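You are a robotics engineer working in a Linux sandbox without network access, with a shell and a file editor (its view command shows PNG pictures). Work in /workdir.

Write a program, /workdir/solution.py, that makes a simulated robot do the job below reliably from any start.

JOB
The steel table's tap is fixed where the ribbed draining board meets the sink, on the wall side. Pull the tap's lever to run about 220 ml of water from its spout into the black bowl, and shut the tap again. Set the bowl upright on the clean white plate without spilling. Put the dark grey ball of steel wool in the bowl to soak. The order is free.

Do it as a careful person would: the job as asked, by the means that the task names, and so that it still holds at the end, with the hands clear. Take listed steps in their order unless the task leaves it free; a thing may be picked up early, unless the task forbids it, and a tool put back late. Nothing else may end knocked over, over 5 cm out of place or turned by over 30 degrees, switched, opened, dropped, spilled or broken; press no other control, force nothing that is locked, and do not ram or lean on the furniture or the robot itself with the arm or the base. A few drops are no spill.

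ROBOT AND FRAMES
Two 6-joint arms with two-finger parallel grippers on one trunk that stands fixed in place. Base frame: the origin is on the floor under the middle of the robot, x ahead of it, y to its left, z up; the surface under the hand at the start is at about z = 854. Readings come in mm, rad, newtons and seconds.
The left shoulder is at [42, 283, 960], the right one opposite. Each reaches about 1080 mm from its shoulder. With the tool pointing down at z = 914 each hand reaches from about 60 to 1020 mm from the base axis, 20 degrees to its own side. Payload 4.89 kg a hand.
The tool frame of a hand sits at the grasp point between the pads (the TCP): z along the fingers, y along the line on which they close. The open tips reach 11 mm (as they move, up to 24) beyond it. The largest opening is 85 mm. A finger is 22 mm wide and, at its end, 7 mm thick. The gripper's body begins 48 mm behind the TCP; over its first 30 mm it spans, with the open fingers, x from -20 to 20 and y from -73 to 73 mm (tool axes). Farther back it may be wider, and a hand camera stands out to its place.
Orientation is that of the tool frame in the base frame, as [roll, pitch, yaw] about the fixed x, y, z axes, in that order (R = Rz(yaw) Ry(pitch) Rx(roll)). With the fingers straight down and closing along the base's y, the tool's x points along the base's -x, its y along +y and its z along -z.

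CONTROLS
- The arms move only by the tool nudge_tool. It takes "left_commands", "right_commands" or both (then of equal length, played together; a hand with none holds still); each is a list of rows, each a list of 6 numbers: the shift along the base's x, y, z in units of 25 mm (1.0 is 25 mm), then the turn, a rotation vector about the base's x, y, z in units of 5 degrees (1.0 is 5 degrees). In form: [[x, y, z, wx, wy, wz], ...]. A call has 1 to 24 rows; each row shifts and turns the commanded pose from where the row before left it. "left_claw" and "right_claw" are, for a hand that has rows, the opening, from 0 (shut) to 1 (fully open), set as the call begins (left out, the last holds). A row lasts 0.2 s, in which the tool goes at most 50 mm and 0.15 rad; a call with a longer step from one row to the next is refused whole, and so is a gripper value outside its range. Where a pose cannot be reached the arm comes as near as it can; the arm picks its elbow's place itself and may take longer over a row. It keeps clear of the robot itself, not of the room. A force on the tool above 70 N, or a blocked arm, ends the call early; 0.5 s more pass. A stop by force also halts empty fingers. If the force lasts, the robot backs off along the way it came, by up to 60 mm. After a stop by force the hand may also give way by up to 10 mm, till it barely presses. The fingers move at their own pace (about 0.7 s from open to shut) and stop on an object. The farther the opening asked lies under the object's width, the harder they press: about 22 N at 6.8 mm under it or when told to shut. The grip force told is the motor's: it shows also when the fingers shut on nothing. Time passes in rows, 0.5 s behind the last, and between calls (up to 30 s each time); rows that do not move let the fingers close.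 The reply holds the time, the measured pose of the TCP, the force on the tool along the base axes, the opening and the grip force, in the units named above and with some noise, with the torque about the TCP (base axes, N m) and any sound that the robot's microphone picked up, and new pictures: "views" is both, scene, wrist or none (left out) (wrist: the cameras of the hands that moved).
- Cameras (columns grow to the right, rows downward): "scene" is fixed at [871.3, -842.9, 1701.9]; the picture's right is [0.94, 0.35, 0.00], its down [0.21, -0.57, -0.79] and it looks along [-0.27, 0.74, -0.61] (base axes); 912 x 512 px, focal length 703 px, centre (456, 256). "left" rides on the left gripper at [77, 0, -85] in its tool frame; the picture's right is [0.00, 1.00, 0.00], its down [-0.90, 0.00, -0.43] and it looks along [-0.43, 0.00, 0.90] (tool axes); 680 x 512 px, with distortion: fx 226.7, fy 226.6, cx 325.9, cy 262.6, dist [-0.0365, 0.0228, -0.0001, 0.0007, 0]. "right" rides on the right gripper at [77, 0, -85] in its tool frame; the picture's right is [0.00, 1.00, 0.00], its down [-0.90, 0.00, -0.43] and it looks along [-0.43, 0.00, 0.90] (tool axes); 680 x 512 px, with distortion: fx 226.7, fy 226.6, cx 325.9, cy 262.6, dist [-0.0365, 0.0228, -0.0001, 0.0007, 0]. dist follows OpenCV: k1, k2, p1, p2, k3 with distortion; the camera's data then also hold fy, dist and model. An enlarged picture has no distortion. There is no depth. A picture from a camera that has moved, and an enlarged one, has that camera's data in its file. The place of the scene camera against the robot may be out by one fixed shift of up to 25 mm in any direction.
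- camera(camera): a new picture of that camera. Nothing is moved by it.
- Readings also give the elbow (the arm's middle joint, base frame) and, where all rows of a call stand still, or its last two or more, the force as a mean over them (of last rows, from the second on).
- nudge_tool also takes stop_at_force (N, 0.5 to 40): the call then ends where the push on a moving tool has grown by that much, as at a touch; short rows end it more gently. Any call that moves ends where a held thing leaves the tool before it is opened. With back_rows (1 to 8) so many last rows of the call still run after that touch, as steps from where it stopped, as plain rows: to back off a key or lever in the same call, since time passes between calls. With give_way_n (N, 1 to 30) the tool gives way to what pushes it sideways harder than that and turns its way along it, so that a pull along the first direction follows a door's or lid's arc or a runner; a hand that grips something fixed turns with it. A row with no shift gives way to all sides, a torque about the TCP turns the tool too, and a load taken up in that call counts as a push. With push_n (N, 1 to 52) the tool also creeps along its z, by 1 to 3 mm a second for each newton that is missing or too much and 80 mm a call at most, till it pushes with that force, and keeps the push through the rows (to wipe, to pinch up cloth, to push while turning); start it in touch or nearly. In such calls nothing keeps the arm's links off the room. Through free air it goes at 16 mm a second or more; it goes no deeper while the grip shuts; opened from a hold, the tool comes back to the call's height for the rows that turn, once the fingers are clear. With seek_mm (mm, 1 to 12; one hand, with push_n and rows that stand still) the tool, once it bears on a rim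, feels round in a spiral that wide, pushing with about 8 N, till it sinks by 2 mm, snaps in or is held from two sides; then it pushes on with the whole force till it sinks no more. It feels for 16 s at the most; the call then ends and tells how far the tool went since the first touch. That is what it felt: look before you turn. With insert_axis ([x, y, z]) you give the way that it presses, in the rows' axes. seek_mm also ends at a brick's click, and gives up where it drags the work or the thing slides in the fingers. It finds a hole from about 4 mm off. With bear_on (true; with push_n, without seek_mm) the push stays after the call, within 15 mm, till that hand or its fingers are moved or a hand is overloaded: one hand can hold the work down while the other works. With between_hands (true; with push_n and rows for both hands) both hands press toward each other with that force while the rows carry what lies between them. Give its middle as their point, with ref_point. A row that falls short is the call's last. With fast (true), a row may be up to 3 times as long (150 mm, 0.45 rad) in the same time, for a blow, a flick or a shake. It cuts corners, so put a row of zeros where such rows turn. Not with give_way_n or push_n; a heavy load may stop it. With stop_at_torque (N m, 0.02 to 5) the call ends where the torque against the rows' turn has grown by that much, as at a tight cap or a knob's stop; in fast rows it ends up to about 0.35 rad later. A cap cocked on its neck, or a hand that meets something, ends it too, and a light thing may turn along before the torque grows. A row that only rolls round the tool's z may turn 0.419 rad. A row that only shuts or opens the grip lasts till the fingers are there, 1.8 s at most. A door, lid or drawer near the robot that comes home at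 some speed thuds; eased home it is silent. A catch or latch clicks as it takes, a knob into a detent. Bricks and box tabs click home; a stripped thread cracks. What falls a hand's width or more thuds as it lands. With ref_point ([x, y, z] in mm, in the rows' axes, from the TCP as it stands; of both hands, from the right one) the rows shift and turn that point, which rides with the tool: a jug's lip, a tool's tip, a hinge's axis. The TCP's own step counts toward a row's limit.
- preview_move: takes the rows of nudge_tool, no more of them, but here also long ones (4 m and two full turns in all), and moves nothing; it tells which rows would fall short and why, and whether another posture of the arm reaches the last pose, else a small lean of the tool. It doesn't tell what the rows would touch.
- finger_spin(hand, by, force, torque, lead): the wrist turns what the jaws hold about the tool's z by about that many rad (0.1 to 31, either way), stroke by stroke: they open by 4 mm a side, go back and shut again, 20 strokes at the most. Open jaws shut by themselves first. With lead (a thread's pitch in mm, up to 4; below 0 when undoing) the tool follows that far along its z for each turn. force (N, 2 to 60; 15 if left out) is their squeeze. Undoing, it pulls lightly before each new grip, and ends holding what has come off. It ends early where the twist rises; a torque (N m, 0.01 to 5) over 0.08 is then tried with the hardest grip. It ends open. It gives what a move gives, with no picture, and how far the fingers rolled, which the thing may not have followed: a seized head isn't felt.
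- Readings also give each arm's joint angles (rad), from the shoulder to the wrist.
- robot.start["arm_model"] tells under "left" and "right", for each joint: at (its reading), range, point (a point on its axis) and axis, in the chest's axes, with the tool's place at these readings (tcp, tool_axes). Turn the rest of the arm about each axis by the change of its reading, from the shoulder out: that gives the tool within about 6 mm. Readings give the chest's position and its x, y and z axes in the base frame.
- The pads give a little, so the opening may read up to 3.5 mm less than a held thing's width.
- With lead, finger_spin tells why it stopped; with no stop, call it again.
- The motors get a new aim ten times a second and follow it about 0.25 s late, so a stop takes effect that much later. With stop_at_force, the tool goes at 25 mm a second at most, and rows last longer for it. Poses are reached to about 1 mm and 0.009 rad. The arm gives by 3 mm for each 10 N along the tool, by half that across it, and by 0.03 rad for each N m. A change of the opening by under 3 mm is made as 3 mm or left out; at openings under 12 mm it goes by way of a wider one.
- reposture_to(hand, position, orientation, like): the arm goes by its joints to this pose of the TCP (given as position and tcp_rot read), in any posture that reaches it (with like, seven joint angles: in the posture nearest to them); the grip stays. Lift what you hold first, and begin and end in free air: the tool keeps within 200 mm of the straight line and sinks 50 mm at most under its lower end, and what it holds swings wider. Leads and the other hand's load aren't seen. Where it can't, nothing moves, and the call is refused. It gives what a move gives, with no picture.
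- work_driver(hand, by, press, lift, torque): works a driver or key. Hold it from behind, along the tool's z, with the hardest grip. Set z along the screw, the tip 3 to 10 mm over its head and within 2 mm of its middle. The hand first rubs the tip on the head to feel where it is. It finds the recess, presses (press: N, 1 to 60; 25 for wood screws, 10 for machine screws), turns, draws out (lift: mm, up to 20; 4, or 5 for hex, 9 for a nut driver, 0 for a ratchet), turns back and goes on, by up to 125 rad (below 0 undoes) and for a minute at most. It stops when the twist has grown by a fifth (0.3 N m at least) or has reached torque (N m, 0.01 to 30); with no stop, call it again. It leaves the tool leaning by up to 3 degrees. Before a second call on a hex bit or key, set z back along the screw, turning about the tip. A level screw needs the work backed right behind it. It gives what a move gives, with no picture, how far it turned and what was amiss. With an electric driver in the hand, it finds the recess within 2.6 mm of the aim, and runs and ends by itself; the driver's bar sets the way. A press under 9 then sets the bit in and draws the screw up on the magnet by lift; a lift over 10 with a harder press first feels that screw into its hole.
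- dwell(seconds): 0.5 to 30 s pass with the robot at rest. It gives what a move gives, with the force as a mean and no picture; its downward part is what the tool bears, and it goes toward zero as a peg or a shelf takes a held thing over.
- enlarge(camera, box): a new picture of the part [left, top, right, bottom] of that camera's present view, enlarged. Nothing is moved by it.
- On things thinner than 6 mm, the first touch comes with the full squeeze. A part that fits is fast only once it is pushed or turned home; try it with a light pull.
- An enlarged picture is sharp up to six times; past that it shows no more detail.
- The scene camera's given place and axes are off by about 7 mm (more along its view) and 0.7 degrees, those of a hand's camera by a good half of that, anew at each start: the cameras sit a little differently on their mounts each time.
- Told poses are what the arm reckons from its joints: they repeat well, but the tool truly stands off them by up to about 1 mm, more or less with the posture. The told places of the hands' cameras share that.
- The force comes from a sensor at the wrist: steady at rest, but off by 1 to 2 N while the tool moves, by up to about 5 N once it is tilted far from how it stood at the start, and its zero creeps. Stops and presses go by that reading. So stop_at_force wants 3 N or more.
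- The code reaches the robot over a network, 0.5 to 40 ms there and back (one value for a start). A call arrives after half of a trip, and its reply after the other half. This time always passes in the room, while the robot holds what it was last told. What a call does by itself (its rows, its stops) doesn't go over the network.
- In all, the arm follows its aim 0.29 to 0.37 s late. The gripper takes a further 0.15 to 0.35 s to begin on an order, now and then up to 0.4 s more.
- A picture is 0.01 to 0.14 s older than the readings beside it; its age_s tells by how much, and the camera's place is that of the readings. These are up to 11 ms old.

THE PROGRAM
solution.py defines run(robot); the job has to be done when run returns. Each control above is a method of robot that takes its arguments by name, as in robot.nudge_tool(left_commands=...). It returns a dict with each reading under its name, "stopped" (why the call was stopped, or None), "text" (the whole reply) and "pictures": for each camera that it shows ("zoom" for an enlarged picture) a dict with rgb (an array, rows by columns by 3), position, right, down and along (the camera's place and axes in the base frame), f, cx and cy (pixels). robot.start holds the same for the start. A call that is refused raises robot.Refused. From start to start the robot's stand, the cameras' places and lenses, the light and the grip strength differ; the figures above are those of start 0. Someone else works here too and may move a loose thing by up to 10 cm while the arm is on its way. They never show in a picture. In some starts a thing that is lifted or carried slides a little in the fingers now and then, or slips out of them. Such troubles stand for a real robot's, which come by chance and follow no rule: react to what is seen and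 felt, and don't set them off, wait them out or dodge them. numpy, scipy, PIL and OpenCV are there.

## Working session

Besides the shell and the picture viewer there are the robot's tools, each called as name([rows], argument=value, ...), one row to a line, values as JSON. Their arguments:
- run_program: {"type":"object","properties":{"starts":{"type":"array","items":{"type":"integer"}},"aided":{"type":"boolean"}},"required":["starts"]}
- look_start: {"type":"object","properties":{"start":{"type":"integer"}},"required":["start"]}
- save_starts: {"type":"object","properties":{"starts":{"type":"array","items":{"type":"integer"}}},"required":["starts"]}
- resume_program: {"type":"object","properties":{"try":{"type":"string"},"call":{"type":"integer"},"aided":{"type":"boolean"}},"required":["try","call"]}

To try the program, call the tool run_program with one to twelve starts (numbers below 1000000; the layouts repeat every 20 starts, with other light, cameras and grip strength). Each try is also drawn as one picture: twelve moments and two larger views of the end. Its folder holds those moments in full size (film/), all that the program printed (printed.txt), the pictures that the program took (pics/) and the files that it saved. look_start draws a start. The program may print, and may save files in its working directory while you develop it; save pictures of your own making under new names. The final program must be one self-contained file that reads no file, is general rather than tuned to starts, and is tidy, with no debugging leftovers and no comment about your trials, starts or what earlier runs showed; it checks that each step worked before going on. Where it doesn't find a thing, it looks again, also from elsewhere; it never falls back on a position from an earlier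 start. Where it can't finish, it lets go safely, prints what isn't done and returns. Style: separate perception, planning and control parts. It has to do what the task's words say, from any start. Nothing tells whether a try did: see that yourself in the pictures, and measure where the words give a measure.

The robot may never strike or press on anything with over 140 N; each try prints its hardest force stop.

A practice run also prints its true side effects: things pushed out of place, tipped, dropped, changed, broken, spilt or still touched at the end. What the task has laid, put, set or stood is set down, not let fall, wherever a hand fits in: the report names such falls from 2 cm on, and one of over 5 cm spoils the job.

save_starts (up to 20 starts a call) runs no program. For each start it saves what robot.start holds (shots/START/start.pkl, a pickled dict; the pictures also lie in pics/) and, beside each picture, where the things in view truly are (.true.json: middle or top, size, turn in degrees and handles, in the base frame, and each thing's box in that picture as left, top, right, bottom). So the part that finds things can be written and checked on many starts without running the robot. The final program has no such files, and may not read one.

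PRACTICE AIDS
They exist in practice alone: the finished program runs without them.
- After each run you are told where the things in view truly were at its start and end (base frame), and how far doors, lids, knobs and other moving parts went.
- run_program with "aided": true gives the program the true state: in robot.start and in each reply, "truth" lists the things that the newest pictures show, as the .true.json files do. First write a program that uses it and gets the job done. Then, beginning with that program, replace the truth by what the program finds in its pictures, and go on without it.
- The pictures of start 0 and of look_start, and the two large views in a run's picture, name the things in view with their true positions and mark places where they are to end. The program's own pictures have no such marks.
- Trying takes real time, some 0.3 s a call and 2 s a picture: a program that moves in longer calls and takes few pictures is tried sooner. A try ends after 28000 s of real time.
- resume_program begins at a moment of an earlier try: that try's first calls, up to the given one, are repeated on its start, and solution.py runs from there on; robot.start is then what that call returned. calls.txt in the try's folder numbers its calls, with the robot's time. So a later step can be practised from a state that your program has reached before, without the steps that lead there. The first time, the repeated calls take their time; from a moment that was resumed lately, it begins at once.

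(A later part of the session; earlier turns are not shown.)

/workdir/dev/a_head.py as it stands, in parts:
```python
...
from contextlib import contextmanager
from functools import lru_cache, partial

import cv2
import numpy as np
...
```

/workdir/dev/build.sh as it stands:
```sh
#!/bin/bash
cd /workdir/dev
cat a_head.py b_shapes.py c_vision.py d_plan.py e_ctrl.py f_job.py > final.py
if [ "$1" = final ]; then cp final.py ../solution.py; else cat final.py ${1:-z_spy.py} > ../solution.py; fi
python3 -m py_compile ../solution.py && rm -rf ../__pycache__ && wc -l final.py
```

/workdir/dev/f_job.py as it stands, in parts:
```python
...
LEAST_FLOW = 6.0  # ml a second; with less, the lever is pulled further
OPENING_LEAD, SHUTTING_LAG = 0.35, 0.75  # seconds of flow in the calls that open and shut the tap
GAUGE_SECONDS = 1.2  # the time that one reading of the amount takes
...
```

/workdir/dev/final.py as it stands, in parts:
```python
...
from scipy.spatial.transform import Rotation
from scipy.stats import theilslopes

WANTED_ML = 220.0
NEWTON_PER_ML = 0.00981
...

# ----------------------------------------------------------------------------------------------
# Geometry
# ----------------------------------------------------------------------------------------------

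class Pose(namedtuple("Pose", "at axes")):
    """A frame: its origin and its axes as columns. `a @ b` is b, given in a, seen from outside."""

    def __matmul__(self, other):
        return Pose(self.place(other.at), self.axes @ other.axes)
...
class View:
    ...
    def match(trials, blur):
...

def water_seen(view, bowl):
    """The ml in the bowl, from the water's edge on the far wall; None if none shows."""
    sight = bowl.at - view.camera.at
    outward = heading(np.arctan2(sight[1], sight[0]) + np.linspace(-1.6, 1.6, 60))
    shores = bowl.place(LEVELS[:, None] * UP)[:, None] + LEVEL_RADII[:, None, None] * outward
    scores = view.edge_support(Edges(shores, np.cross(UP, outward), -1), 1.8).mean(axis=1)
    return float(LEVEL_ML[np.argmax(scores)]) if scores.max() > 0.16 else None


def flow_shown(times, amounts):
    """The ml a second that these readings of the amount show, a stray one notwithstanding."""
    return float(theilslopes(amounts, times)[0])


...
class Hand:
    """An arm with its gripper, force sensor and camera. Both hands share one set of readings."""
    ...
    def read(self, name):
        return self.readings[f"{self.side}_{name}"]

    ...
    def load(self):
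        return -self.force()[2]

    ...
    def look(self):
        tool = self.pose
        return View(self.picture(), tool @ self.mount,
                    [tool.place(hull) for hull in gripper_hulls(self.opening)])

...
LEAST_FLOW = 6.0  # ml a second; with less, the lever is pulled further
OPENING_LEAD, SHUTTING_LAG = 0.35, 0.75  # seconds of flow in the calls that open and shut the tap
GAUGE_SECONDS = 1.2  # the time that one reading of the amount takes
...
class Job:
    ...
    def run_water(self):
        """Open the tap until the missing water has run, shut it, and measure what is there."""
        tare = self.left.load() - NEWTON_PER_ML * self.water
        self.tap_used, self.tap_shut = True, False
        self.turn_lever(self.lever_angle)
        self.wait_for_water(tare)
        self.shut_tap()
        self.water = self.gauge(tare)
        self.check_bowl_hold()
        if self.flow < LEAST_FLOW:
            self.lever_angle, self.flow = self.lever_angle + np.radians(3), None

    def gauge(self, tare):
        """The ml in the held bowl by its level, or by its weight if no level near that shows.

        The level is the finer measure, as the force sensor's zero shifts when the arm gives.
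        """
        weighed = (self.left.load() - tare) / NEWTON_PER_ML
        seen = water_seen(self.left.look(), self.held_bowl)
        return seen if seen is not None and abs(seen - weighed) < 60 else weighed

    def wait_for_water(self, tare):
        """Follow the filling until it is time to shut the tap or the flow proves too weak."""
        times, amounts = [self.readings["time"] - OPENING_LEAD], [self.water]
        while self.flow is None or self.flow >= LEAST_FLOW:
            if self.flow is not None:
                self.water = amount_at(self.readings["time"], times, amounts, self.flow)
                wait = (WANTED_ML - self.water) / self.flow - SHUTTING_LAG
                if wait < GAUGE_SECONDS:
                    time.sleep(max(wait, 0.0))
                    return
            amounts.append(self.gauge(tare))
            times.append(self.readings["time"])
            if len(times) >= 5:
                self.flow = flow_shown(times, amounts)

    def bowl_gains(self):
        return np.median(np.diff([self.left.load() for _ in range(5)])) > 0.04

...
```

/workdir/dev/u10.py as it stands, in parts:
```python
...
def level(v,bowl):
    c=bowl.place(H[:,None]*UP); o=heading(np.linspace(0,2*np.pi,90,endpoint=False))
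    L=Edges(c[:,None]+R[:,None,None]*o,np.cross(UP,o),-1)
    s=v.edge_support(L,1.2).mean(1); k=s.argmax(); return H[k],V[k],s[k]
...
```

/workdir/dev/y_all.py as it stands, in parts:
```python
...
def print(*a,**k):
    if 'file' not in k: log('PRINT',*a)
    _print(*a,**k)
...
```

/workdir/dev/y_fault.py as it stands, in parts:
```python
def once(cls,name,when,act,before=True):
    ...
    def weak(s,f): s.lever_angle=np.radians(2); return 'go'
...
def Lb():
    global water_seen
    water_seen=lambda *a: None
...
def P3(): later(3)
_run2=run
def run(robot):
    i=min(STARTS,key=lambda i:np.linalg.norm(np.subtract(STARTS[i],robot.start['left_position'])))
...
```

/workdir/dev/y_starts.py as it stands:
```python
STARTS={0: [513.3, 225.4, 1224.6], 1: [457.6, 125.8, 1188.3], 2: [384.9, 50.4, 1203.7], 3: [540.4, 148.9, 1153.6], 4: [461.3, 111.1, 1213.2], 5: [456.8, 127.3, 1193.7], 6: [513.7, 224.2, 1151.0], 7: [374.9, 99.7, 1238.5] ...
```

```bash
cd /workdir/dev; python3 - <<'E'
import re
p='a_head.py'; s=open(p).read(); s=s.replace("from scipy.stats import theilslopes\n",""); open(p,'w').write(s)
p='c_vision.py'; s=open(p).read()
i=s.index("def flow_shown(")
tail=s[i:]; print(repr(tail[-200:]))
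s=s[:i]+'''# ----------------------------------------------------------------------------------------------
# Perception: the amount of water
# ----------------------------------------------------------------------------------------------

Gauging = namedtuple("Gauging", "time weighed seen")  # the ml in the bowl by weight and by level


'''+s[s.index("def water_seen("):i]+'''def flow_shown(gaugings):
    """The ml a second at which the weight grows, leaving out any jump of the sensor's zero."""
    spans, gains = np.diff([(gauging.time, gauging.weighed) for gauging in gaugings], axis=0).T
    usual = np.median(gains / spans)
    return float(np.average(np.clip(gains / spans, usual - 4, usual + 4), weights=spans))


def agreed_amount(timed, gauging):
    """The middle one of the amounts by running time, by weight and by level.

    Any one of them can mislead: the flow may change, the force sensor's zero shifts when an arm
    moves, and a glint can pass for the water's edge.
    """
    seen = timed if gauging.seen is None else gauging.seen
    return float(np.median([timed, gauging.weighed, seen]))


def amount_at(then, gaugings, flow):
    """The ml that the latest gaugings lead up to at this flow; the first is the run's beginning."""
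    def foretold(gauging):
        timed = gaugings[0].weighed + flow * (gauging.time - gaugings[0].time)
        return agreed_amount(timed, gauging) + flow * (then - gauging.time)

    return float(np.median([foretold(gauging) for gauging in gaugings[-5:]]))
'''+tail[len(tail.rstrip('\n'))+1:]
a=s.index("def water_seen("); b=s.index("# ----------------------------------------------------------------------------------------------\n# Perception: the amount of water")
s=s[:a]+s[b:]
open(p,'w').write(s)

p='f_job.py'; s=open(p).read()
a=s.index("        self.water = self.gauge(tare)\n"); 
s=s.replace("        self.water = self.gauge(tare)\n","        self.water = agreed_amount(self.water, self.gauge(tare))\n")
a=s.index("    def gauge(self, tare):"); b=s.index("    def bowl_gains(self):")
s=s[:a]+'''    def gauge(self, tare):
        weighed = (self.left.load() - tare) / NEWTON_PER_ML
        return Gauging(self.readings["time"], weighed, water_seen(self.left.look(), self.held_bowl))

    def wait_for_water(self, tare):
        """Follow the filling until it is time to shut the tap or the flow proves too weak.

        The amount kept meanwhile is the one to be expected once the tap is shut.
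        """
        gaugings = [Gauging(self.readings["time"] - OPENING_LEAD, self.water, self.water)]
        while True:
            if self.flow is not None:
                self.water = amount_at(self.readings["time"] + SHUTTING_LAG, gaugings, self.flow)
                if self.flow < LEAST_FLOW or self.water >= WANTED_ML:
                    return
                wait = (WANTED_ML - self.water) / self.flow
                if wait < GAUGE_SECONDS:
                    time.sleep(wait)
                    self.water = WANTED_ML
                    return
            gaugings.append(self.gauge(tare))
            if len(gaugings) >= 5:
                self.flow = flow_shown(gaugings)

'''+s[b:]
open(p,'w').write(s)
E
./build.sh final; diff final_v2_backup.py final.py; cat lib.py | head -20; sed -n 20,36p ../runs/020_start33/log.txt | cut -c1-120
```

```text
'\n\ndef amount_at(now, times, amounts, flow):\n    """The ml that these readings of the amount lead up to at this flow."""\n    return float(np.median(np.array(amounts) + flow * (now - np.array(times))))\n'
1066 final.py
15d14
< from scipy.stats import theilslopes
450a450,456
> # ----------------------------------------------------------------------------------------------
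> # Perception: the amount of water
> # ----------------------------------------------------------------------------------------------
> 
> Gauging = namedtuple("Gauging", "time weighed seen")  # the ml in the bowl by weight and by level
> 
> 
460,462c466,471
< def flow_shown(times, amounts):
<     """The ml a second that these readings of the amount show, a stray one notwithstanding."""
<     return float(theilslopes(amounts, times)[0])
---
> def flow_shown(gaugings):
>     """The ml a second at which the weight grows, leaving out any jump of the sensor's zero."""
>     spans, gains = np.diff([(gauging.time, gauging.weighed) for gauging in gaugings], axis=0).T
>     usual = np.median(gains / spans)
>     return float(np.average(np.clip(gains / spans, usual - 4, usual + 4), weights=spans))
> 
463a473,480
> def agreed_amount(timed, gauging):
>     """The middle one of the amounts by running time, by weight and by level.
> 
>     Any one of them can mislead: the flow may change, the force sensor's zero shifts when an arm
>     moves, and a glint can pass for the water's edge.
>     """
>     seen = timed if gauging.seen is None else gauging.seen
>     return float(np.median([timed, gauging.weighed, seen]))
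465,467c482,489
< def amount_at(now, times, amounts, flow):
<     """The ml that these readings of the amount lead up to at this flow."""
<     return float(np.median(np.array(amounts) + flow * (now - np.array(times))))
---
> 
> def amount_at(then, gaugings, flow):
>     """The ml that the latest gaugings lead up to at this flow; the first is the run's beginning."""
>     def foretold(gauging):
>         timed = gaugings[0].weighed + flow * (gauging.time - gaugings[0].time)
>         return agreed_amount(timed, gauging) + flow * (then - gauging.time)
> 
>     return float(np.median([foretold(gauging) for gauging in gaugings[-5:]]))
941c963
<         self.water = self.gauge(tare)
---
>         self.water = agreed_amount(self.water, self.gauge(tare))
947,950d968
<         """The ml in the held bowl by its level, or by its weight if no level near that shows.
< 
<         The level is the finer measure, as the force sensor's zero shifts when the arm gives.
<         """
952,953c970
<         seen = water_seen(self.left.look(), self.held_bowl)
<         return seen if seen is not None and abs(seen - weighed) < 60 else weighed
---
>         return Gauging(self.readings["time"], weighed, water_seen(self.left.look(), self.held_bowl))
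956,958c973,978
<         """Follow the filling until it is time to shut the tap or the flow proves too weak."""
<         times, amounts = [self.readings["time"] - OPENING_LEAD], [self.water]
<         while self.flow is None or self.flow >= LEAST_FLOW:
---
>         """Follow the filling until it is time to shut the tap or the flow proves too weak.
> 
>         The amount kept meanwhile is the one to be expected once the tap is shut.
>         """
>         gaugings = [Gauging(self.readings["time"] - OPENING_LEAD, self.water, self.water)]
>         while True:
960,961c980,983
<                 self.water = amount_at(self.readings["time"], times, amounts, self.flow)
<                 wait = (WANTED_ML - self.water) / self.flow - SHUTTING_LAG
---
>                 self.water = amount_at(self.readings["time"] + SHUTTING_LAG, gaugings, self.flow)
>                 if self.flow < LEAST_FLOW or self.water >= WANTED_ML:
>                     return
>                 wait = (WANTED_ML - self.water) / self.flow
963c985,986
<                     time.sleep(max(wait, 0.0))
---
>                     time.sleep(wait)
>                     self.water = WANTED_ML
965,968c988,990
<             amounts.append(self.gauge(tare))
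<             times.append(self.readings["time"])
<             if len(times) >= 5:
<                 self.flow = flow_shown(times, amounts)
---
>             gaugings.append(self.gauge(tare))
>             if len(gaugings) >= 5:
>                 self.flow = flow_shown(gaugings)
import sys,time,pickle
from common import *
for f in ('a_head','b_shapes','c_vision'): exec(open('/workdir/dev/%s.py'%f).read())
def tool(rd,h): return Pose(np.array(rd[h+'_position']),Rotation.from_euler('xyz',rd[h+'_tcp_rot']).as_matrix())
_m={}
def mount(i,h):
    if (i,h) not in _m: _m[i,h]=calibrate_mount(load(i)[0]['pictures'][h]).pose
    return _m[i,h]
def old(i,name,h):
    d=pickle.load(open(f'/workdir/runs/005_start{i}/{name}.pkl','rb')); t=tool(d['rd'],h)
    v=View(d['pic'],t@mount(i,h),[t.place(x) for x in gripper_hulls(d['rd'][h+'_opening'])]); v.truth=d['truth']; v.tool=t; v.rd=d['rd']; return v
def draw(v,shape=None,pose=None,s=1,mask=False,blur=1.2,im=None):
    if im is None: im=cv2.resize(gam(v.picture['rgb'],.7),None,fx=s,fy=s,interpolation=cv2.INTER_CUBIC)
    if mask: im[cv2.resize(v.clear,None,fx=s,fy=s)<.5,2]=160
    if shape is not None:
        e=shape(pose.inverse().place(v.camera.at)[None]); L=Edges(pose.place(e.points),e.tangents@pose.axes.T,e.polarity)
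        for uv,q in zip(v.project(L.points)[0],v.edge_support(L,blur)[0]): dots(im,uv,(0,255,0) if q>.2 else (255,0,0),s,1)
    return im
def foot(v,n):
    t=v.truth[n]; return np.array(t['centre'])-UP*t['size'][2]/2
  58.7 v018 held [627.5 189.4 877.8] depth 36.4 tilt 1.1 0.28/0.00 open 3.2 err [ 1.1 -1.   0.3] tilt 0
  60.9 v019 held [689.3 189.4 878.9] depth 38.0 tilt 0.8 0.26/0.00 open 3.2 err [ 0.6 -0.2  1.4] tilt 1
  63.2 v020 held [751.3 186.9 877.7] depth 36.6 tilt 0.4 0.22/0.00 open 3.2 err [ 1.3 -0.9  1.2] tilt 1
  66.7 v021 tap (array([858.3,  36.6, 851.5]), -0.5) 0.32/0.00 last 0.32 err [-1.4 -2.5 -2.5]
  73.9 right force [-0.88, 0.0, -0.72] z 963.9
  76.3 right grip (0,) -> 8.1 39.5 F [-0.5, -0.1, -0.5] [796.3  -3.6 964. ]
  77.4 right force [-0.5, -0.23, -0.76] z 963.9
  78.4 left force [-0.52, 0.66, -1.71] z 930.9
  79.5 lever 7.0 [-3.5, -3.9, -0.8] [0.08, -0.02, 0.52] [6.3]
  80.5 left force [-0.55, 0.65, -1.9] z 930.9
  80.5 v022 water seen 25
  81.6 left force [-0.53, 0.62, -2.06] z 930.8
  81.6 v023 water seen 44
  82.7 left force [-0.53, 0.67, -2.25] z 930.8
  82.7 v024 water seen 58
  83.8 left force [-0.54, 0.65, -2.44] z 930.7
  83.8 v025 water seen 76
```

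```bash
cd /workdir/dev; cat > x22.py <<'E'
from lib import *
import re,glob
rng=np.random.default_rng(0)
rows=[]
for f in sorted(glob.glob('/workdir/runs/0[12]*/log.txt')):
    L=open(f).read().split('\n')
    if any('INJECT' in l for l in L): continue
    ev=[]
    for l in L:
        m=re.match(r'\s*([\d.]+) left force \[(.*?), (.*?), (.*?)\]',l)
        if m: ev.append(('F',float(m[1]),-float(m[4])))
        m=re.match(r'\s*([\d.]+) v\d+ water seen (\S+)',l)
        if m: ev.append(('S',float(m[1]),None if m[2]=='None' else float(m[2])))
        m=re.match(r'\s*([\d.]+) lever (\S+)',l)
        if m: ev.append(('L',float(m[1]),float(m[2])))
    li=[i for i,e in enumerate(ev) if e[0]=='L']
    if len(li)<2: continue
    a,b=li[:2]; tare=ev[a-1][2]
    G=[Gauging(ev[a][1]-0.35,0.,0.)]
    for i in range(a+1,b):
        if ev[i][0]=='F' and ev[i+1][0]=='S': G.append(Gauging(ev[i][1],(ev[i][2]-tare)/NEWTON_PER_ML,ev[i+1][2]))
    if len(G)<8: continue
    k=next(i for i in range(b,len(ev)) if ev[i][0]=='S')
    wf=(np.mean([e[2] for e in ev[b:k] if e[0]=='F'][:5])-tare)/NEWTON_PER_ML; sf=ev[k][2]
    fl=flow_shown(G); t_end=ev[b][1]
    pred=amount_at(t_end,G,fl)
    timed=fl*(t_end-G[0].time)
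    off=np.median([g.weighed-fl*(g.time-G[0].time) for g in G[1:]]); offs=np.median([g.seen-fl*(g.time-G[0].time) for g in G[1:] if g.seen is not None] or [np.nan])
    # injected faults
    r=[]
    for kind in range(4):
        j=rng.integers(1,len(G)); d=rng.choice([-1,1])*rng.uniform(30,150)
        H=[g._replace(weighed=g.weighed+d) if (kind==0 and i>=1) or (kind==1 and i>=j) else g._replace(seen=None) if kind==2 and i else g._replace(seen=120.) if kind==3 and i else g for i,g in enumerate(G)]
        r.append(amount_at(t_end,H,flow_shown(H))-pred)
    rows.append([fl,pred,timed,wf,sf or np.nan,off,offs]+r)
    print(f[14:-8].ljust(12),'flow %.1f pred %.0f timed %.0f final weighed %.0f seen %s | offsets w %.0f s %.0f | faults'%(fl,pred,timed,wf,sf,off,offs),np.round(r))
R=np.array(rows)
d=R[:,3]-R[:,1]; print('weighed-pred median',np.median(d),'mad',np.median(abs(d-np.median(d))),'seen-pred',np.nanmedian(R[:,4]-R[:,1]),np.nanstd(R[:,4]-R[:,1]),'offs',np.nanmedian(R[:,5:7],axis=0),'faults max',abs(R[:,7:]).max(0))
E
python3 x22.py
```

```text
010_start8   flow 17.2 pred 238 timed 238 final weighed 499 seen 233.0 | offsets w 264 s -9 | faults [ 0. -5.  0.  0.]
011_start1   flow 19.2 pred 239 timed 239 final weighed 568 seen 207.0 | offsets w 328 s -10 | faults [0. 0. 0. 0.]
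011_start11  flow 15.8 pred 237 timed 237 final weighed 612 seen 236.0 | offsets w 383 s -8 | faults [0. 0. 0. 0.]
011_start12  flow 18.8 pred 238 timed 238 final weighed 603 seen 243.0 | offsets w 363 s -9 | faults [0. 9. 0. 0.]
011_start4   flow 18.8 pred 234 timed 234 final weighed 560 seen 239.0 | offsets w 327 s -5 | faults [0. 3. 0. 0.]
011_start5   flow 17.5 pred 243 timed 240 final weighed 539 seen 236.0 | offsets w 300 s 1 | faults [ 0.  9. -3. -3.]
011_start7   flow 16.3 pred 232 timed 232 final weighed 281 seen 216.0 | offsets w 53 s -1 | faults [-16.  11.  -0.  -0.]
011_start9   flow 17.3 pred 246 timed 236 final weighed 548 seen 223.0 | offsets w 311 s 8 | faults [  0.  -3. -10. -10.]
012_start10  flow 20.3 pred 222 timed 222 final weighed 496 seen 223.0 | offsets w 262 s -19 | faults [  0. -11.   0.   0.]
012_start12  flow 18.4 pred 234 timed 234 final weighed 549 seen 239.0 | offsets w 313 s -2 | faults [ 0. -2.  0.  0.]
012_start13  flow 17.3 pred 231 timed 231 final weighed 635 seen 236.0 | offsets w 390 s -0 | faults [ 0. 11.  0.  0.]
012_start14  flow 17.1 pred 239 timed 239 final weighed 386 seen 246.0 | offsets w 143 s -0 | faults [ 0.  4. -0. -0.]
012_start15  flow 17.8 pred 230 timed 230 final weighed 402 seen 223.0 | offsets w 168 s -5 | faults [0. 6. 0. 0.]
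012_start16  flow 16.5 pred 234 timed 234 final weighed 520 seen 246.0 | offsets w 286 s 2 | faults [  0. -11.   0.   0.]
012_start17  flow 15.7 pred 234 timed 234 final weighed 626 seen 229.0 | offsets w 387 s -3 | faults [-0.  3.  0.  0.]
012_start18  flow 18.0 pred 221 timed 221 final weighed 673 seen 216.0 | offsets w 449 s -4 | faults [-0.  9.  0.  0.]
012_start19  flow 18.3 pred 228 timed 228 final weighed 459 seen 223.0 | offsets w 223 s -3 | faults [ 0. 14.  0.  0.]
012_start2   flow 16.9 pred 229 timed 229 final weighed 365 seen 233.0 | offsets w 140 s -3 | faults [-0.  5.  0.  0.]
012_start3   flow 17.2 pred 226 timed 226 final weighed 610 seen 216.0 | offsets w 384 s -6 | faults [ 0. -0.  0.  0.]
012_start6   flow 15.9 pred 236 timed 234 final weighed 463 seen 239.0 | offsets w 229 s 3 | faults [ 0. -2. -1. -1.]
015_start0   flow 17.3 pred 216 timed 216 final weighed 231 seen 229.0 | offsets w -5 s 2 | faults [ 0. -6.  0.  0.]
015_start10  flow 15.6 pred 218 timed 218 final weighed 223 seen 229.0 | offsets w -1 s 4 | faults [12. -6.  0.  0.]
015_start7   flow 16.4 pred 218 timed 218 final weighed 208 seen None | offsets w -5 s 10 | faults [16. 12.  0. -3.]
015_start8   flow 15.5 pred 218 timed 218 final weighed 221 seen 229.0 | offsets w -2 s 5 | faults [ 10. -11.   0.   0.]
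017_start25  flow 17.3 pred 213 timed 216 final weighed 233 seen 213.0 | offsets w -5 s -6 | faults [20.  6.  3.  2.]
017_start29  flow 15.6 pred 214 timed 214 final weighed 223 seen 210.0 | offsets w -8 s 19 | faults [ 0. 30.  0. -2.]
020_start32  flow 16.0 pred 215 timed 215 final weighed 214 seen 226.0 | offsets w -8 s 4 | faults [ 0. -9.  0. -6.]
020_start33  flow 15.9 pred 216 timed 216 final weighed 220 seen 226.0 | offsets w -2 s 4 | faults [14.  8.  0. -2.]
020_start34  flow 14.9 pred 221 timed 221 final weighed 222 seen 223.0 | offsets w -1 s 3 | faults [12. -3. -1. -1.]
020_start35  flow 18.5 pred 230 timed 231 final weighed 208 seen 226.0 | offsets w -10 s -0 | faults [16. -1.  1. -6.]
020_start36  flow 18.2 pred 224 timed 225 final weighed 224 seen 220.0 | offsets w -11 s -1 | faults [ 0. 15.  1. -6.]
020_start37  flow 14.9 pred 228 timed 230 final weighed 226 seen 233.0 | offsets w -7 s 1 | faults [ 0. -6.  2. -6.]
020_start38  flow 16.1 pred 227 timed 228 final weighed 225 seen 229.0 | offsets w -12 s -2 | faults [16.  0.  0. -6.]
020_start39  flow 17.7 pred 222 timed 222 final weighed 217 seen 226.0 | offsets w -10 s 3 | faults [ 0.  7.  0. -8.]
020_start40  flow 15.1 pred 217 timed 217 final weighed 220 seen 226.0 | offsets w -3 s 4 | faults [-3.  7.  0. -1.]
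020_start41  flow 15.9 pred 228 timed 232 final weighed 227 seen 226.0 | offsets w -8 s -2 | faults [18.  4.  4. -3.]
020_start42  flow 19.7 pred 232 timed 236 final weighed 226 seen 229.0 | offsets w -4 s -2 | faults [18. -6.  3.  2.]
025_start61  flow 16.1 pred 218 timed 218 final weighed 220 seen 226.0 | offsets w -3 s 5 | faults [-2.  9.  0. -2.]
weighed-pred median 92.3312956052096 mad 97.77042700507626 seen-pred 1.508742253442989 9.482458302274544 offs [96.53 -0.45] faults max [20.41 29.91 10.27 10.27]
```

```bash
cd /workdir/dev; python3 - <<'E'
p='c_vision.py'; s=open(p).read()
a=s.index("def flow_shown("); b=s.index("def agreed_amount(")
s=s[:a]+'''def flow_shown(gaugings):
    """The ml a second at which the weight grows, leaving out any jump of the sensor's zero."""
    spans, gains = np.diff([(gauging.time, gauging.weighed) for gauging in gaugings], axis=0).T
    steady = abs(gains / spans - median_low(gains / spans)) < 6
    return float(gains[steady].sum() / spans[steady].sum())


'''+s[b:]
open(p,'w').write(s)
p='a_head.py'; s=open(p).read(); s=s.replace("from functools import lru_cache, partial\n","from functools import lru_cache, partial\nfrom statistics import median_low\n"); open(p,'w').write(s)
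p='f_job.py'; s=open(p).read(); s=s.replace("self.flow = flow_shown(gaugings)","self.flow = flow_shown(gaugings[1:])"); open(p,'w').write(s)
p='x22.py'; s=open(p).read()
s=s.replace("flow_shown(G)","flow_shown(G[1:])").replace("flow_shown(H)","flow_shown(H[1:])").replace("-0.35,0.,0.","-float(sys.argv[1]),0.,0.").replace("runs/0[12]*/log.txt')):","runs/0[12]*/log.txt')):\n    if int(f[14:17])<15: continue")
open(p,'w').write(s)
E
python3 x22.py 0.1
```

```text
015_start0   flow 17.4 pred 213 timed 213 final weighed 231 seen 229.0 | offsets w -1 s 6 | faults [ 5. -2.  0. -0.]
015_start10  flow 16.0 pred 219 timed 219 final weighed 223 seen 229.0 | offsets w 0 s 5 | faults [ 5.  3. -1. -1.]
015_start7   flow 17.0 pred 221 timed 221 final weighed 208 seen None | offsets w -4 s 10 | faults [10.  0.  0. -3.]
015_start8   flow 15.7 pred 218 timed 216 final weighed 221 seen 229.0 | offsets w 2 s 9 | faults [ 6.  6. -3. -3.]
017_start25  flow 17.5 pred 213 timed 213 final weighed 233 seen 213.0 | offsets w -1 s -2 | faults [-3. -3.  0.  0.]
017_start29  flow 16.2 pred 219 timed 219 final weighed 223 seen 210.0 | offsets w -7 s 18 | faults [24. 23.  0. -3.]
020_start32  flow 16.4 pred 217 timed 217 final weighed 214 seen 226.0 | offsets w -7 s 6 | faults [ 0.  7.  0. -6.]
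020_start33  flow 16.1 pred 215 timed 215 final weighed 220 seen 226.0 | offsets w 0 s 8 | faults [0. 2. 0. 0.]
020_start34  flow 15.2 pred 223 timed 223 final weighed 222 seen 223.0 | offsets w -0 s 3 | faults [-0.  2. -0. -0.]
020_start35  flow 18.9 pred 230 timed 231 final weighed 208 seen 226.0 | offsets w -8 s 1 | faults [ 0.  1.  0. -6.]
020_start36  flow 18.8 pred 227 timed 228 final weighed 224 seen 220.0 | offsets w -8 s 0 | faults [ 0.  5.  0. -8.]
020_start37  flow 15.2 pred 229 timed 230 final weighed 226 seen 233.0 | offsets w -5 s 3 | faults [ 0. -1.  1. -6.]
020_start38  flow 16.5 pred 229 timed 230 final weighed 225 seen 229.0 | offsets w -10 s 0 | faults [ 0.  4.  1. -6.]
020_start39  flow 18.5 pred 228 timed 228 final weighed 217 seen 226.0 | offsets w -13 s 1 | faults [  0.  -0.   0. -12.]
020_start40  flow 15.4 pred 218 timed 218 final weighed 220 seen 226.0 | offsets w -0 s 6 | faults [ 5.  5.  0. -0.]
020_start41  flow 16.7 pred 231 timed 239 final weighed 227 seen 226.0 | offsets w -12 s -3 | faults [ 0.  5.  8. -4.]
020_start42  flow 20.4 pred 236 timed 239 final weighed 226 seen 229.0 | offsets w -3 s -1 | faults [-3. -2.  2. -1.]
025_start61  flow 16.4 pred 218 timed 218 final weighed 220 seen 226.0 | offsets w -1 s 8 | faults [ 9.  9.  0. -1.]
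weighed-pred median -1.1091072253150003 mad 4.135031096788822 seen-pred 0.3944257124686317 7.581613978005408 offs [-3.65  4.4 ] faults max [24.41 22.58  7.72 12.23]
```

```bash
cd /workdir/dev; sed -i 's/^OPENING_LEAD, SHUTTING_LAG = 0.35, 0.75 /OPENING_LEAD, SHUTTING_LAG = 0.1, 0.95 /' f_job.py; grep -n "^OPENING_LEAD" f_job.py
python3 - <<'E'
p='y_fault.py'; s=open(p).read()
s=s.replace("_run2=run\n",'''ZERO=[0.0]
_load=Hand.load
Hand.load=lambda s:_load(s)+ZERO[0]
def jump(d):
    def act(s,f,*a): ZERO[0]+=d; return 'go'
    return act
def Q1(): once(Job,'wait_for_water',lambda s,n,m:n==1,jump(0.9))
def Q2(): once(Job,'shut_tap',lambda s,n:n==1,jump(-0.8))
def Q3(): once(Job,'gauge',lambda s,n,m:n==6,jump(-1.0))
def Q4():
    global water_seen
    water_seen=lambda *a: 120.0
def Q5(): Lb(); Q2()
_run2=run
''')
import re
s=re.sub(r"PLAN=\{.*\}","PLAN={0:'Q1',1:'Q2',2:'Q3',3:'Q4',9:'Q5',10:'E',8:'F',13:'M'}",s)
open(p,'w').write(s)
E
cat z_spy.py y_starts.py y_fault.py > y_all.py; ./build.sh y_all.py
```

```text
9:OPENING_LEAD, SHUTTING_LAG = 0.1, 0.95  # seconds of flow in the calls that open and shut the tap
1067 final.py
```

run_program(starts=[0,1,2,3,8,9,10,13], aided=true)

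```text
start 0: the program ran to its end; ended at 207 s after 167 calls; force stops 0; side effects: none; picture: runs/029_start0/film.png
truly, at the start (base frame, mm): plastic bowl middle [560.0, 50.0, 887.0], turned -90.0 degrees; side plate middle [690.0, -90.0, 864.0], turned -90.0 degrees; steel scourer middle [470.0, -140.0, 871.0], turned -90.0 degrees; spray spout middle [721.0, 219.0, 1171.0], turned to -0.0 degrees (shut 0.0, open 75.0); spray button middle [634.0, 287.0, 1018.0], slid to -0.0 (shut 0.0, open 3.0); paint flake middle [479.0, -62.0, 856.0], turned -69.0 degrees; paint flake middle [542.0, -66.0, 861.0], turned -16.0 degrees; plastic scraper middle [564.0, -271.0, 864.0], turned -74.0 degrees; tap lever middle [755.0, 136.0, 949.0], turned to -0.0 degrees (shut 0.0, open 24.0); paint flake middle [481.0, 32.0, 853.0], turned -94.0 degrees; small ladle middle [613.0, -305.0, 883.0], turned -72.0 degrees
truly, at the end (base frame, mm): plastic bowl middle [687.0, -91.0, 893.0], turned -88.0 degrees; side plate middle [690.0, -90.0, 864.0], turned -90.0 degrees; steel scourer middle [684.0, -91.0, 900.0], turned -90.0 degrees; small ladle middle [613.0, -305.0, 883.0], turned -72.0 degrees; plastic scraper middle [564.0, -271.0, 864.0], turned -74.0 degrees; spray button middle [634.0, 287.0, 1018.0], slid to -0.0 (shut 0.0, open 3.0); large ladle middle [674.0, -327.0, 891.0], turned -72.0 degrees; spray head middle [880.0, -285.0, 1013.0], turned -90.0 degrees; spray trigger middle [880.0, -305.0, 1121.0], turned to -0.0 degrees (shut 0.0, open 20.0); spray bottle middle [880.0, -274.0, 983.0], turned -90.0 degrees; spray spout middle [721.0, 219.0, 1171.0], turned to -0.0 degrees (shut 0.0, open 75.0); paint flake middle [542.0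, -66.0, 861.0], turned -16.0 degrees; paint flake middle [479.0, -62.0, 856.0], turned -69.0 degrees; paint flake middle [481.0, 32.0, 853.0], turned -94.0 degrees; tap lever middle [755.0, 136.0, 949.0], turned to -0.0 degrees (shut 0.0, open 24.0)
truly, parts that move: spray spout turns from 0 (shut) to 75 (open) degrees: -0 at the start, -0 to -0 on the way, -0 at the end; spray button slides from 0 (shut) to 3 (open) mm: -0 at the start, -0 to -0 on the way, -0 at the end; tap lever turns from 0 (shut) to 24 (open) degrees: -0 at the start, -0 to 6.4 on the way, -0 at the end; spray trigger turns from 0 (shut) to 20 (open) degrees: -0 at the start, -0 to -0 on the way, -0 at the end
scenario Q1
water 223 flow 16.4
The bowl holds about 223 ml.
Done.

start 1: the program ran to its end; ended at 214 s after 170 calls; force stops 0; side effects: none; picture: runs/029_start1/film.png
truly, at the start (base frame, mm): plastic bowl middle [710.0, -100.0, 887.0], turned -90.0 degrees; side plate middle [840.0, -240.0, 864.0], turned -90.0 degrees; steel scourer middle [620.0, -290.0, 871.0], turned -90.0 degrees; spray button middle [784.0, 137.0, 1018.0], slid to -0.0 (shut 0.0, open 3.0); spray spout middle [871.0, 69.0, 1171.0], turned to -0.0 degrees (shut 0.0, open 75.0); paint flake middle [629.0, -212.0, 856.0], turned -69.0 degrees; plastic scraper middle [714.0, -421.0, 864.0], turned -74.0 degrees
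truly, at the end (base frame, mm): plastic bowl middle [839.0, -242.0, 893.0], turned -87.0 degrees; side plate middle [840.0, -240.0, 864.0], turned -90.0 degrees; steel scourer middle [835.0, -244.0, 901.0], turned -94.0 degrees; small ladle middle [763.0, -455.0, 883.0], turned -72.0 degrees; plastic scraper middle [714.0, -421.0, 864.0], turned -74.0 degrees; spray button middle [784.0, 137.0, 1018.0], slid to -0.0 (shut 0.0, open 3.0); large ladle middle [824.0, -477.0, 891.0], turned -72.0 degrees; spray head middle [1030.0, -435.0, 1013.0], turned -90.0 degrees; spray bottle middle [1030.0, -424.0, 983.0], turned -90.0 degrees; spray spout middle [871.0, 69.0, 1171.0], turned to -0.0 degrees (shut 0.0, open 75.0); paint flake middle [692.0, -216.0, 861.0], turned -16.0 degrees; paint flake middle [629.0, -212.0, 856.0], turned -69.0 degrees; paint flake middle [631.0, -118.0, 853.0], turned -94.0 degrees; tap lever middle [905.0, -14.0, 949.0], turned to 0.0 degrees (shut 0.0, open 24.0)
truly, parts that move: spray button slides from 0 (shut) to 3 (open) mm: -0 at the start, -0 to -0 on the way, -0 at the end; spray spout turns from 0 (shut) to 75 (open) degrees: -0 at the start, -0 to -0 on the way, -0 at the end; tap lever turns from 0 (shut) to 24 (open) degrees: -0 at the start, -0 to 6.4 on the way, 0 at the end; spray trigger turns from 0 (shut) to 20 (open) degrees: -0 at the start, -0 to -0 on the way, -0 at the end
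scenario Q2
water 220 flow 15.8
The bowl holds about 220 ml.
Done.

start 2: the program ran to its end; ended at 218 s after 172 calls; force stops 0; side effects: none; picture: runs/029_start2/film.png
truly, at the start (base frame, mm): plastic bowl middle [560.0, -150.0, 887.0], turned -90.0 degrees; side plate middle [690.0, -290.0, 864.0], turned -90.0 degrees; steel scourer middle [470.0, -340.0, 871.0], turned -90.0 degrees; spray head middle [880.0, -485.0, 1013.0], turned -90.0 degrees; spray button middle [634.0, 87.0, 1018.0], slid to -0.0 (shut 0.0, open 3.0); small ladle middle [613.0, -505.0, 883.0], turned -72.0 degrees; plastic scraper middle [564.0, -472.0, 864.0], turned -74.0 degrees; spray spout middle [721.0, 19.0, 1171.0], turned to -0.0 degrees (shut 0.0, open 75.0); large ladle middle [674.0, -527.0, 891.0], turned -72.0 degrees; spray bottle middle [880.0, -474.0, 983.0], turned -90.0 degrees; paint flake middle [542.0, -266.0, 861.0], turned -16.0 degrees; paint flake middle [481.0, -168.0, 853.0], turned -94.0 degrees; paint flake middle [479.0, -262.0, 856.0], turned -69.0 degrees
truly, at the end (base frame, mm): plastic bowl middle [689.0, -290.0, 893.0], turned -87.0 degrees; side plate middle [690.0, -290.0, 864.0], turned -90.0 degrees; steel scourer middle [685.0, -291.0, 902.0], turned -93.0 degrees; small ladle middle [613.0, -505.0, 883.0], turned -72.0 degrees; plastic scraper middle [564.0, -472.0, 864.0], turned -74.0 degrees; spray button middle [634.0, 87.0, 1018.0], slid to -0.0 (shut 0.0, open 3.0); large ladle middle [674.0, -527.0, 891.0], turned -72.0 degrees; spray head middle [880.0, -485.0, 1013.0], turned -90.0 degrees; spray bottle middle [880.0, -474.0, 983.0], turned -90.0 degrees; spray spout middle [721.0, 19.0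, 1171.0], turned to -0.0 degrees (shut 0.0, open 75.0); paint flake middle [542.0, -266.0, 861.0], turned -16.0 degrees; paint flake middle [479.0, -262.0, 856.0], turned -69.0 degrees; paint flake middle [481.0, -168.0, 853.0], turned -94.0 degrees; tap lever middle [755.0, -64.0, 949.0], turned to 0.0 degrees (shut 0.0, open 24.0)
truly, parts that move: spray button slides from 0 (shut) to 3 (open) mm: -0 at the start, -0 to -0 on the way, -0 at the end; spray spout turns from 0 (shut) to 75 (open) degrees: -0 at the start, -0 to -0 on the way, -0 at the end; tap lever turns from 0 (shut) to 24 (open) degrees: -0 at the start, -0 to 6.3 on the way, 0 at the end; spray trigger turns from 0 (shut) to 20 (open) degrees: -0 at the start, -0 to -0 on the way, -0 at the end
scenario Q3
water 220 flow 14.9
The bowl holds about 220 ml.
Done.

start 3: the program ran to its end; ended at 220 s after 174 calls; force stops 0; side effects: none; picture: runs/029_start3/film.png
truly, at the start (base frame, mm): plastic bowl middle [610.0, -150.0, 887.0], turned -90.0 degrees; side plate middle [740.0, -290.0, 864.0], turned -90.0 degrees; steel scourer middle [520.0, -340.0, 871.0], turned -90.0 degrees; spray button middle [684.0, 87.0, 1018.0], slid to -0.0 (shut 0.0, open 3.0); spray spout middle [771.0, 19.0, 1171.0], turned to -0.0 degrees (shut 0.0, open 75.0); paint flake middle [529.0, -262.0, 856.0], turned -69.0 degrees; paint flake middle [592.0, -266.0, 861.0], turned -16.0 degrees; paint flake middle [425.0, 45.0, 851.0], turned -30.0 degrees; plastic scraper middle [614.0, -472.0, 864.0], turned -74.0 degrees; paint flake middle [531.0, -168.0, 853.0], turned -94.0 degrees; tap lever middle [805.0, -64.0, 949.0], turned to -0.0 degrees (shut 0.0, open 24.0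); small ladle middle [663.0, -505.0, 883.0], turned -72.0 degrees; large ladle middle [724.0, -527.0, 891.0], turned -72.0 degrees; spray head middle [930.0, -485.0, 1013.0], turned -90.0 degrees
truly, at the end (base frame, mm): plastic bowl middle [736.0, -290.0, 893.0], turned -89.0 degrees; side plate middle [740.0, -290.0, 864.0], turned -90.0 degrees; steel scourer middle [734.0, -291.0, 901.0], turned -86.0 degrees; small ladle middle [663.0, -505.0, 883.0], turned -72.0 degrees; plastic scraper middle [614.0, -472.0, 864.0], turned -74.0 degrees; spray button middle [684.0, 87.0, 1018.0], slid to -0.0 (shut 0.0, open 3.0); large ladle middle [724.0, -527.0, 891.0], turned -72.0 degrees; spray head middle [930.0, -485.0, 1013.0], turned -90.0 degrees; spray bottle middle [930.0, -474.0, 983.0], turned -90.0 degrees; spray spout middle [771.0, 19.0, 1171.0], turned to -0.0 degrees (shut 0.0, open 75.0); paint flake middle [592.0, -266.0, 861.0], turned -16.0 degrees; paint flake middle [529.0, -262.0, 856.0], turned -69.0 degrees; paint flake middle [531.0, -168.0, 853.0], turned -94.0 degrees; tap lever middle [805.0, -64.0, 949.0], turned to -0.0 degrees (shut 0.0, open 24.0)
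truly, parts that move: spray button slides from 0 (shut) to 3 (open) mm: -0 at the start, -0 to -0 on the way, -0 at the end; spray spout turns from 0 (shut) to 75 (open) degrees: -0 at the start, -0 to -0 on the way, -0 at the end; tap lever turns from 0 (shut) to 24 (open) degrees: -0 at the start, -0 to 6.5 on the way, -0 at the end; spray trigger turns from 0 (shut) to 20 (open) degrees: -0 at the start, -0 to -0 on the way, -0 at the end
scenario Q4
water 220 flow 16.9
The bowl holds about 220 ml.
Done.

start 8: the program ran to its end; ended at 373 s after 277 calls; force stops 0; side effects: none; picture: runs/029_start8/film.png
truly, at the start (base frame, mm): plastic bowl middle [560.0, 50.0, 887.0], turned -90.0 degrees; side plate middle [690.0, -90.0, 864.0], turned -90.0 degrees; steel scourer middle [470.0, -140.0, 871.0], turned -90.0 degrees; spray button middle [634.0, 287.0, 1018.0], slid to -0.0 (shut 0.0, open 3.0); spray spout middle [721.0, 219.0, 1171.0], turned to -0.0 degrees (shut 0.0, open 75.0); paint flake middle [375.0, 245.0, 851.0], turned -30.0 degrees; paint flake middle [479.0, -62.0, 856.0], turned -69.0 degrees; paint flake middle [542.0, -66.0, 861.0], turned -16.0 degrees; tap lever middle [755.0, 136.0, 949.0], turned to -0.0 degrees (shut 0.0, open 24.0); plastic scraper middle [564.0, -271.0, 864.0], turned -74.0 degrees; paint flake middle [481.0, 32.0, 853.0], turned -94.0 degrees; small ladle middle [613.0, -305.0, 883.0], turned -72.0 degrees; paint flake middle [790.0, 117.0, 852.0], turned -58.0 degrees
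truly, at the end (base frame, mm): plastic bowl middle [688.0, -88.0, 893.0], turned -86.0 degrees; side plate middle [690.0, -90.0, 864.0], turned -90.0 degrees; steel scourer middle [685.0, -85.0, 902.0], turned -90.0 degrees; small ladle middle [613.0, -305.0, 883.0], turned -72.0 degrees; plastic scraper middle [564.0, -271.0, 864.0], turned -74.0 degrees; spray button middle [634.0, 287.0, 1018.0], slid to -0.0 (shut 0.0, open 3.0); large ladle middle [674.0, -327.0, 891.0], turned -72.0 degrees; spray head middle [880.0, -285.0, 1013.0], turned -90.0 degrees; spray trigger middle [880.0, -305.0, 1121.0], turned to -0.0 degrees (shut 0.0, open 20.0); spray bottle middle [880.0, -274.0, 983.0], turned -90.0 degrees; spray spout middle [721.0, 219.0, 1171.0], turned to -0.0 degrees (shut 0.0, open 75.0); paint flake middle [542.0, -66.0, 861.0], turned -16.0 degrees; paint flake middle [479.0, -62.0, 856.0], turned -69.0 degrees; paint flake middle [481.0, 32.0, 853.0], turned -94.0 degrees; tap lever middle [755.0, 136.0, 949.0], turned to -0.0 degrees (shut 0.0, open 24.0)
truly, parts that move: spray button slides from 0 (shut) to 3 (open) mm: -0 at the start, -0 to -0 on the way, -0 at the end; spray spout turns from 0 (shut) to 75 (open) degrees: -0 at the start, -0 to -0 on the way, -0 at the end; tap lever turns from 0 (shut) to 24 (open) degrees: -0 at the start, -0 to 6.2 on the way, -0 at the end; spray trigger turns from 0 (shut) to 20 (open) degrees: -0 at the start, -0 to -0 on the way, -0 at the end
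scenario F
Mishap: injected.
water 220 flow 14.9
Mishap: injected 2.
The bowl holds about 220 ml.
Done.

start 9: the program ran to its end; ended at 209 s after 167 calls; force stops 0; side effects: none; picture: runs/029_start9/film.png
truly, at the start (base frame, mm): plastic bowl middle [710.0, -100.0, 887.0], turned -90.0 degrees; side plate middle [840.0, -240.0, 864.0], turned -90.0 degrees; steel scourer middle [620.0, -290.0, 871.0], turned -90.0 degrees; plastic scraper middle [714.0, -421.0, 864.0], turned -74.0 degrees; small ladle middle [763.0, -455.0, 883.0], turned -72.0 degrees; paint flake middle [525.0, 95.0, 851.0], turned -30.0 degrees; paint flake middle [629.0, -212.0, 856.0], turned -69.0 degrees; paint flake middle [692.0, -216.0, 861.0], turned -16.0 degrees; spray button middle [784.0, 137.0, 1018.0], slid to -0.0 (shut 0.0, open 3.0); large ladle middle [824.0, -477.0, 891.0], turned -72.0 degrees; spray spout middle [871.0, 69.0, 1171.0], turned to -0.0 degrees (shut 0.0, open 75.0); paint flake middle [631.0, -118.0, 853.0], turned -94.0 degrees; spray head middle [1030.0, -435.0, 1013.0], turned -90.0 degrees; spray trigger middle [1030.0, -455.0, 1121.0], turned to -0.0 degrees (shut 0.0, open 20.0)
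truly, at the end (base frame, mm): plastic bowl middle [839.0, -242.0, 893.0], turned -90.0 degrees; side plate middle [840.0, -240.0, 864.0], turned -90.0 degrees; steel scourer middle [838.0, -244.0, 900.0], turned -91.0 degrees; small ladle middle [763.0, -455.0, 883.0], turned -72.0 degrees; plastic scraper middle [714.0, -421.0, 864.0], turned -74.0 degrees; spray button middle [784.0, 137.0, 1018.0], slid to -0.0 (shut 0.0, open 3.0); large ladle middle [824.0, -477.0, 891.0], turned -72.0 degrees; spray head middle [1030.0, -435.0, 1013.0], turned -90.0 degrees; spray trigger middle [1030.0, -455.0, 1121.0], turned to -0.0 degrees (shut 0.0, open 20.0); spray bottle middle [1030.0, -424.0, 983.0], turned -90.0 degrees; spray spout middle [871.0, 69.0, 1171.0], turned to -0.0 degrees (shut 0.0, open 75.0); paint flake middle [692.0, -216.0, 861.0], turned -16.0 degrees; paint flake middle [629.0, -212.0, 856.0], turned -69.0 degrees; paint flake middle [631.0, -118.0, 853.0], turned -94.0 degrees; tap lever middle [905.0, -14.0, 949.0], turned to -0.0 degrees (shut 0.0, open 24.0)
truly, parts that move: spray button slides from 0 (shut) to 3 (open) mm: -0 at the start, -0 to -0 on the way, -0 at the end; spray spout turns from 0 (shut) to 75 (open) degrees: -0 at the start, -0 to -0 on the way, -0 at the end; spray trigger turns from 0 (shut) to 20 (open) degrees: -0 at the start, -0 to -0 on the way, -0 at the end; tap lever turns from 0 (shut) to 24 (open) degrees: -0 at the start, -0 to 6.3 on the way, -0 at the end
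scenario Q5
water 220 flow 16.4
The bowl holds about 220 ml.
Done.

start 10: the program ran to its end; ended at 226 s after 201 calls; force stops 0; side effects: none; picture: runs/029_start10/film.png
truly, at the start (base frame, mm): plastic bowl middle [560.0, -150.0, 887.0], turned -90.0 degrees; side plate middle [690.0, -290.0, 864.0], turned -90.0 degrees; steel scourer middle [470.0, -340.0, 871.0], turned -90.0 degrees; spray button middle [634.0, 87.0, 1018.0], slid to -0.0 (shut 0.0, open 3.0); spray spout middle [721.0, 19.0, 1171.0], turned to -0.0 degrees (shut 0.0, open 75.0); plastic scraper middle [564.0, -471.0, 864.0], turned -74.0 degrees; small ladle middle [613.0, -505.0, 883.0], turned -72.0 degrees; spray head middle [880.0, -485.0, 1013.0], turned -90.0 degrees; tap lever middle [755.0, -64.0, 949.0], turned to -0.0 degrees (shut 0.0, open 24.0); spray trigger middle [880.0, -505.0, 1121.0], turned to -0.0 degrees (shut 0.0, open 20.0); paint flake middle [375.0, 45.0, 851.0], turned -30.0 degrees; large ladle middle [674.0, -527.0, 891.0], turned -72.0 degrees; paint flake middle [542.0, -266.0, 861.0], turned -16.0 degrees; paint flake middle [479.0, -262.0, 856.0], turned -69.0 degrees; spray bottle middle [880.0, -474.0, 983.0], turned -90.0 degrees; paint flake middle [481.0, -168.0, 853.0], turned -94.0 degrees
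truly, at the end (base frame, mm): plastic bowl middle [689.0, -292.0, 893.0], turned -88.0 degrees; side plate middle [690.0, -290.0, 864.0], turned -90.0 degrees; steel scourer middle [686.0, -291.0, 901.0], turned -92.0 degrees; small ladle middle [613.0, -505.0, 883.0], turned -72.0 degrees; plastic scraper middle [564.0, -471.0, 864.0], turned -74.0 degrees; spray button middle [634.0, 87.0, 1018.0], slid to -0.0 (shut 0.0, open 3.0); large ladle middle [674.0, -527.0, 891.0], turned -72.0 degrees; spray head middle [880.0, -485.0, 1013.0], turned -90.0 degrees; spray trigger middle [880.0, -505.0, 1121.0], turned to -0.0 degrees (shut 0.0, open 20.0); spray bottle middle [880.0, -474.0, 983.0], turned -90.0 degrees; spray spout middle [721.0, 19.0, 1171.0], turned to -0.0 degrees (shut 0.0, open 75.0); paint flake middle [542.0, -266.0, 861.0], turned -16.0 degrees; paint flake middle [479.0, -262.0, 856.0], turned -69.0 degrees; paint flake middle [481.0, -168.0, 853.0], turned -94.0 degrees; tap lever middle [755.0, -64.0, 949.0], turned to -0.0 degrees (shut 0.0, open 24.0)
truly, parts that move: spray button slides from 0 (shut) to 3 (open) mm: -0 at the start, -0 to -0 on the way, -0 at the end; spray spout turns from 0 (shut) to 75 (open) degrees: -0 at the start, -0 to -0 on the way, -0 at the end; tap lever turns from 0 (shut) to 24 (open) degrees: -0 at the start, -0 to 5.2 on the way, -0 at the end; spray trigger turns from 0 (shut) to 20 (open) degrees: -0 at the start, -0 to -0 on the way, -0 at the end
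scenario E
water 16 flow None
water 180 flow 10.9
water 227 flow 10.9
The bowl holds about 227 ml.
Done.

start 13: the program ran to its end; ended at 318 s after 249 calls; force stops 0; side effects: none; picture: runs/029_start13/film.png
truly, at the start (base frame, mm): plastic bowl middle [660.0, -50.0, 887.0], turned -90.0 degrees; side plate middle [790.0, -190.0, 864.0], turned -90.0 degrees; steel scourer middle [570.0, -240.0, 871.0], turned -90.0 degrees; paint flake middle [579.0, -162.0, 856.0], turned -69.0 degrees; plastic scraper middle [664.0, -372.0, 864.0], turned -74.0 degrees; spray button middle [734.0, 187.0, 1018.0], slid to -0.0 (shut 0.0, open 3.0); paint flake middle [642.0, -166.0, 861.0], turned -16.0 degrees; paint flake middle [581.0, -68.0, 853.0], turned -94.0 degrees; spray spout middle [821.0, 119.0, 1171.0], turned to -0.0 degrees (shut 0.0, open 75.0); small ladle middle [713.0, -405.0, 883.0], turned -72.0 degrees
truly, at the end (base frame, mm): plastic bowl middle [789.0, -193.0, 893.0], turned -86.0 degrees; side plate middle [790.0, -190.0, 864.0], turned -90.0 degrees; steel scourer middle [788.0, -194.0, 901.0], turned -91.0 degrees; small ladle middle [713.0, -405.0, 883.0], turned -72.0 degrees; plastic scraper middle [664.0, -372.0, 864.0], turned -74.0 degrees; spray button middle [734.0, 187.0, 1018.0], slid to -0.0 (shut 0.0, open 3.0); large ladle middle [774.0, -427.0, 891.0], turned -72.0 degrees; spray head middle [980.0, -385.0, 1013.0], turned -90.0 degrees; spray bottle middle [980.0, -374.0, 983.0], turned -90.0 degrees; spray spout middle [821.0, 119.0, 1171.0], turned to -0.0 degrees (shut 0.0, open 75.0); paint flake middle [642.0, -166.0, 861.0], turned -16.0 degrees; paint flake middle [579.0, -162.0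, 856.0], turned -69.0 degrees; paint flake middle [581.0, -68.0, 853.0], turned -94.0 degrees; tap lever middle [855.0, 36.0, 949.0], turned to -0.0 degrees (shut 0.0, open 24.0)
truly, parts that move: spray button slides from 0 (shut) to 3 (open) mm: -0 at the start, -0 to -0 on the way, -0 at the end; spray spout turns from 0 (shut) to 75 (open) degrees: -0 at the start, -0 to -0 on the way, -0 at the end; tap lever turns from 0 (shut) to 24 (open) degrees: -0 at the start, -0 to 6.4 on the way, -0 at the end
scenario M
Mishap: injected.
water 220 flow 17.5
The bowl holds about 220 ml.
Done.
```

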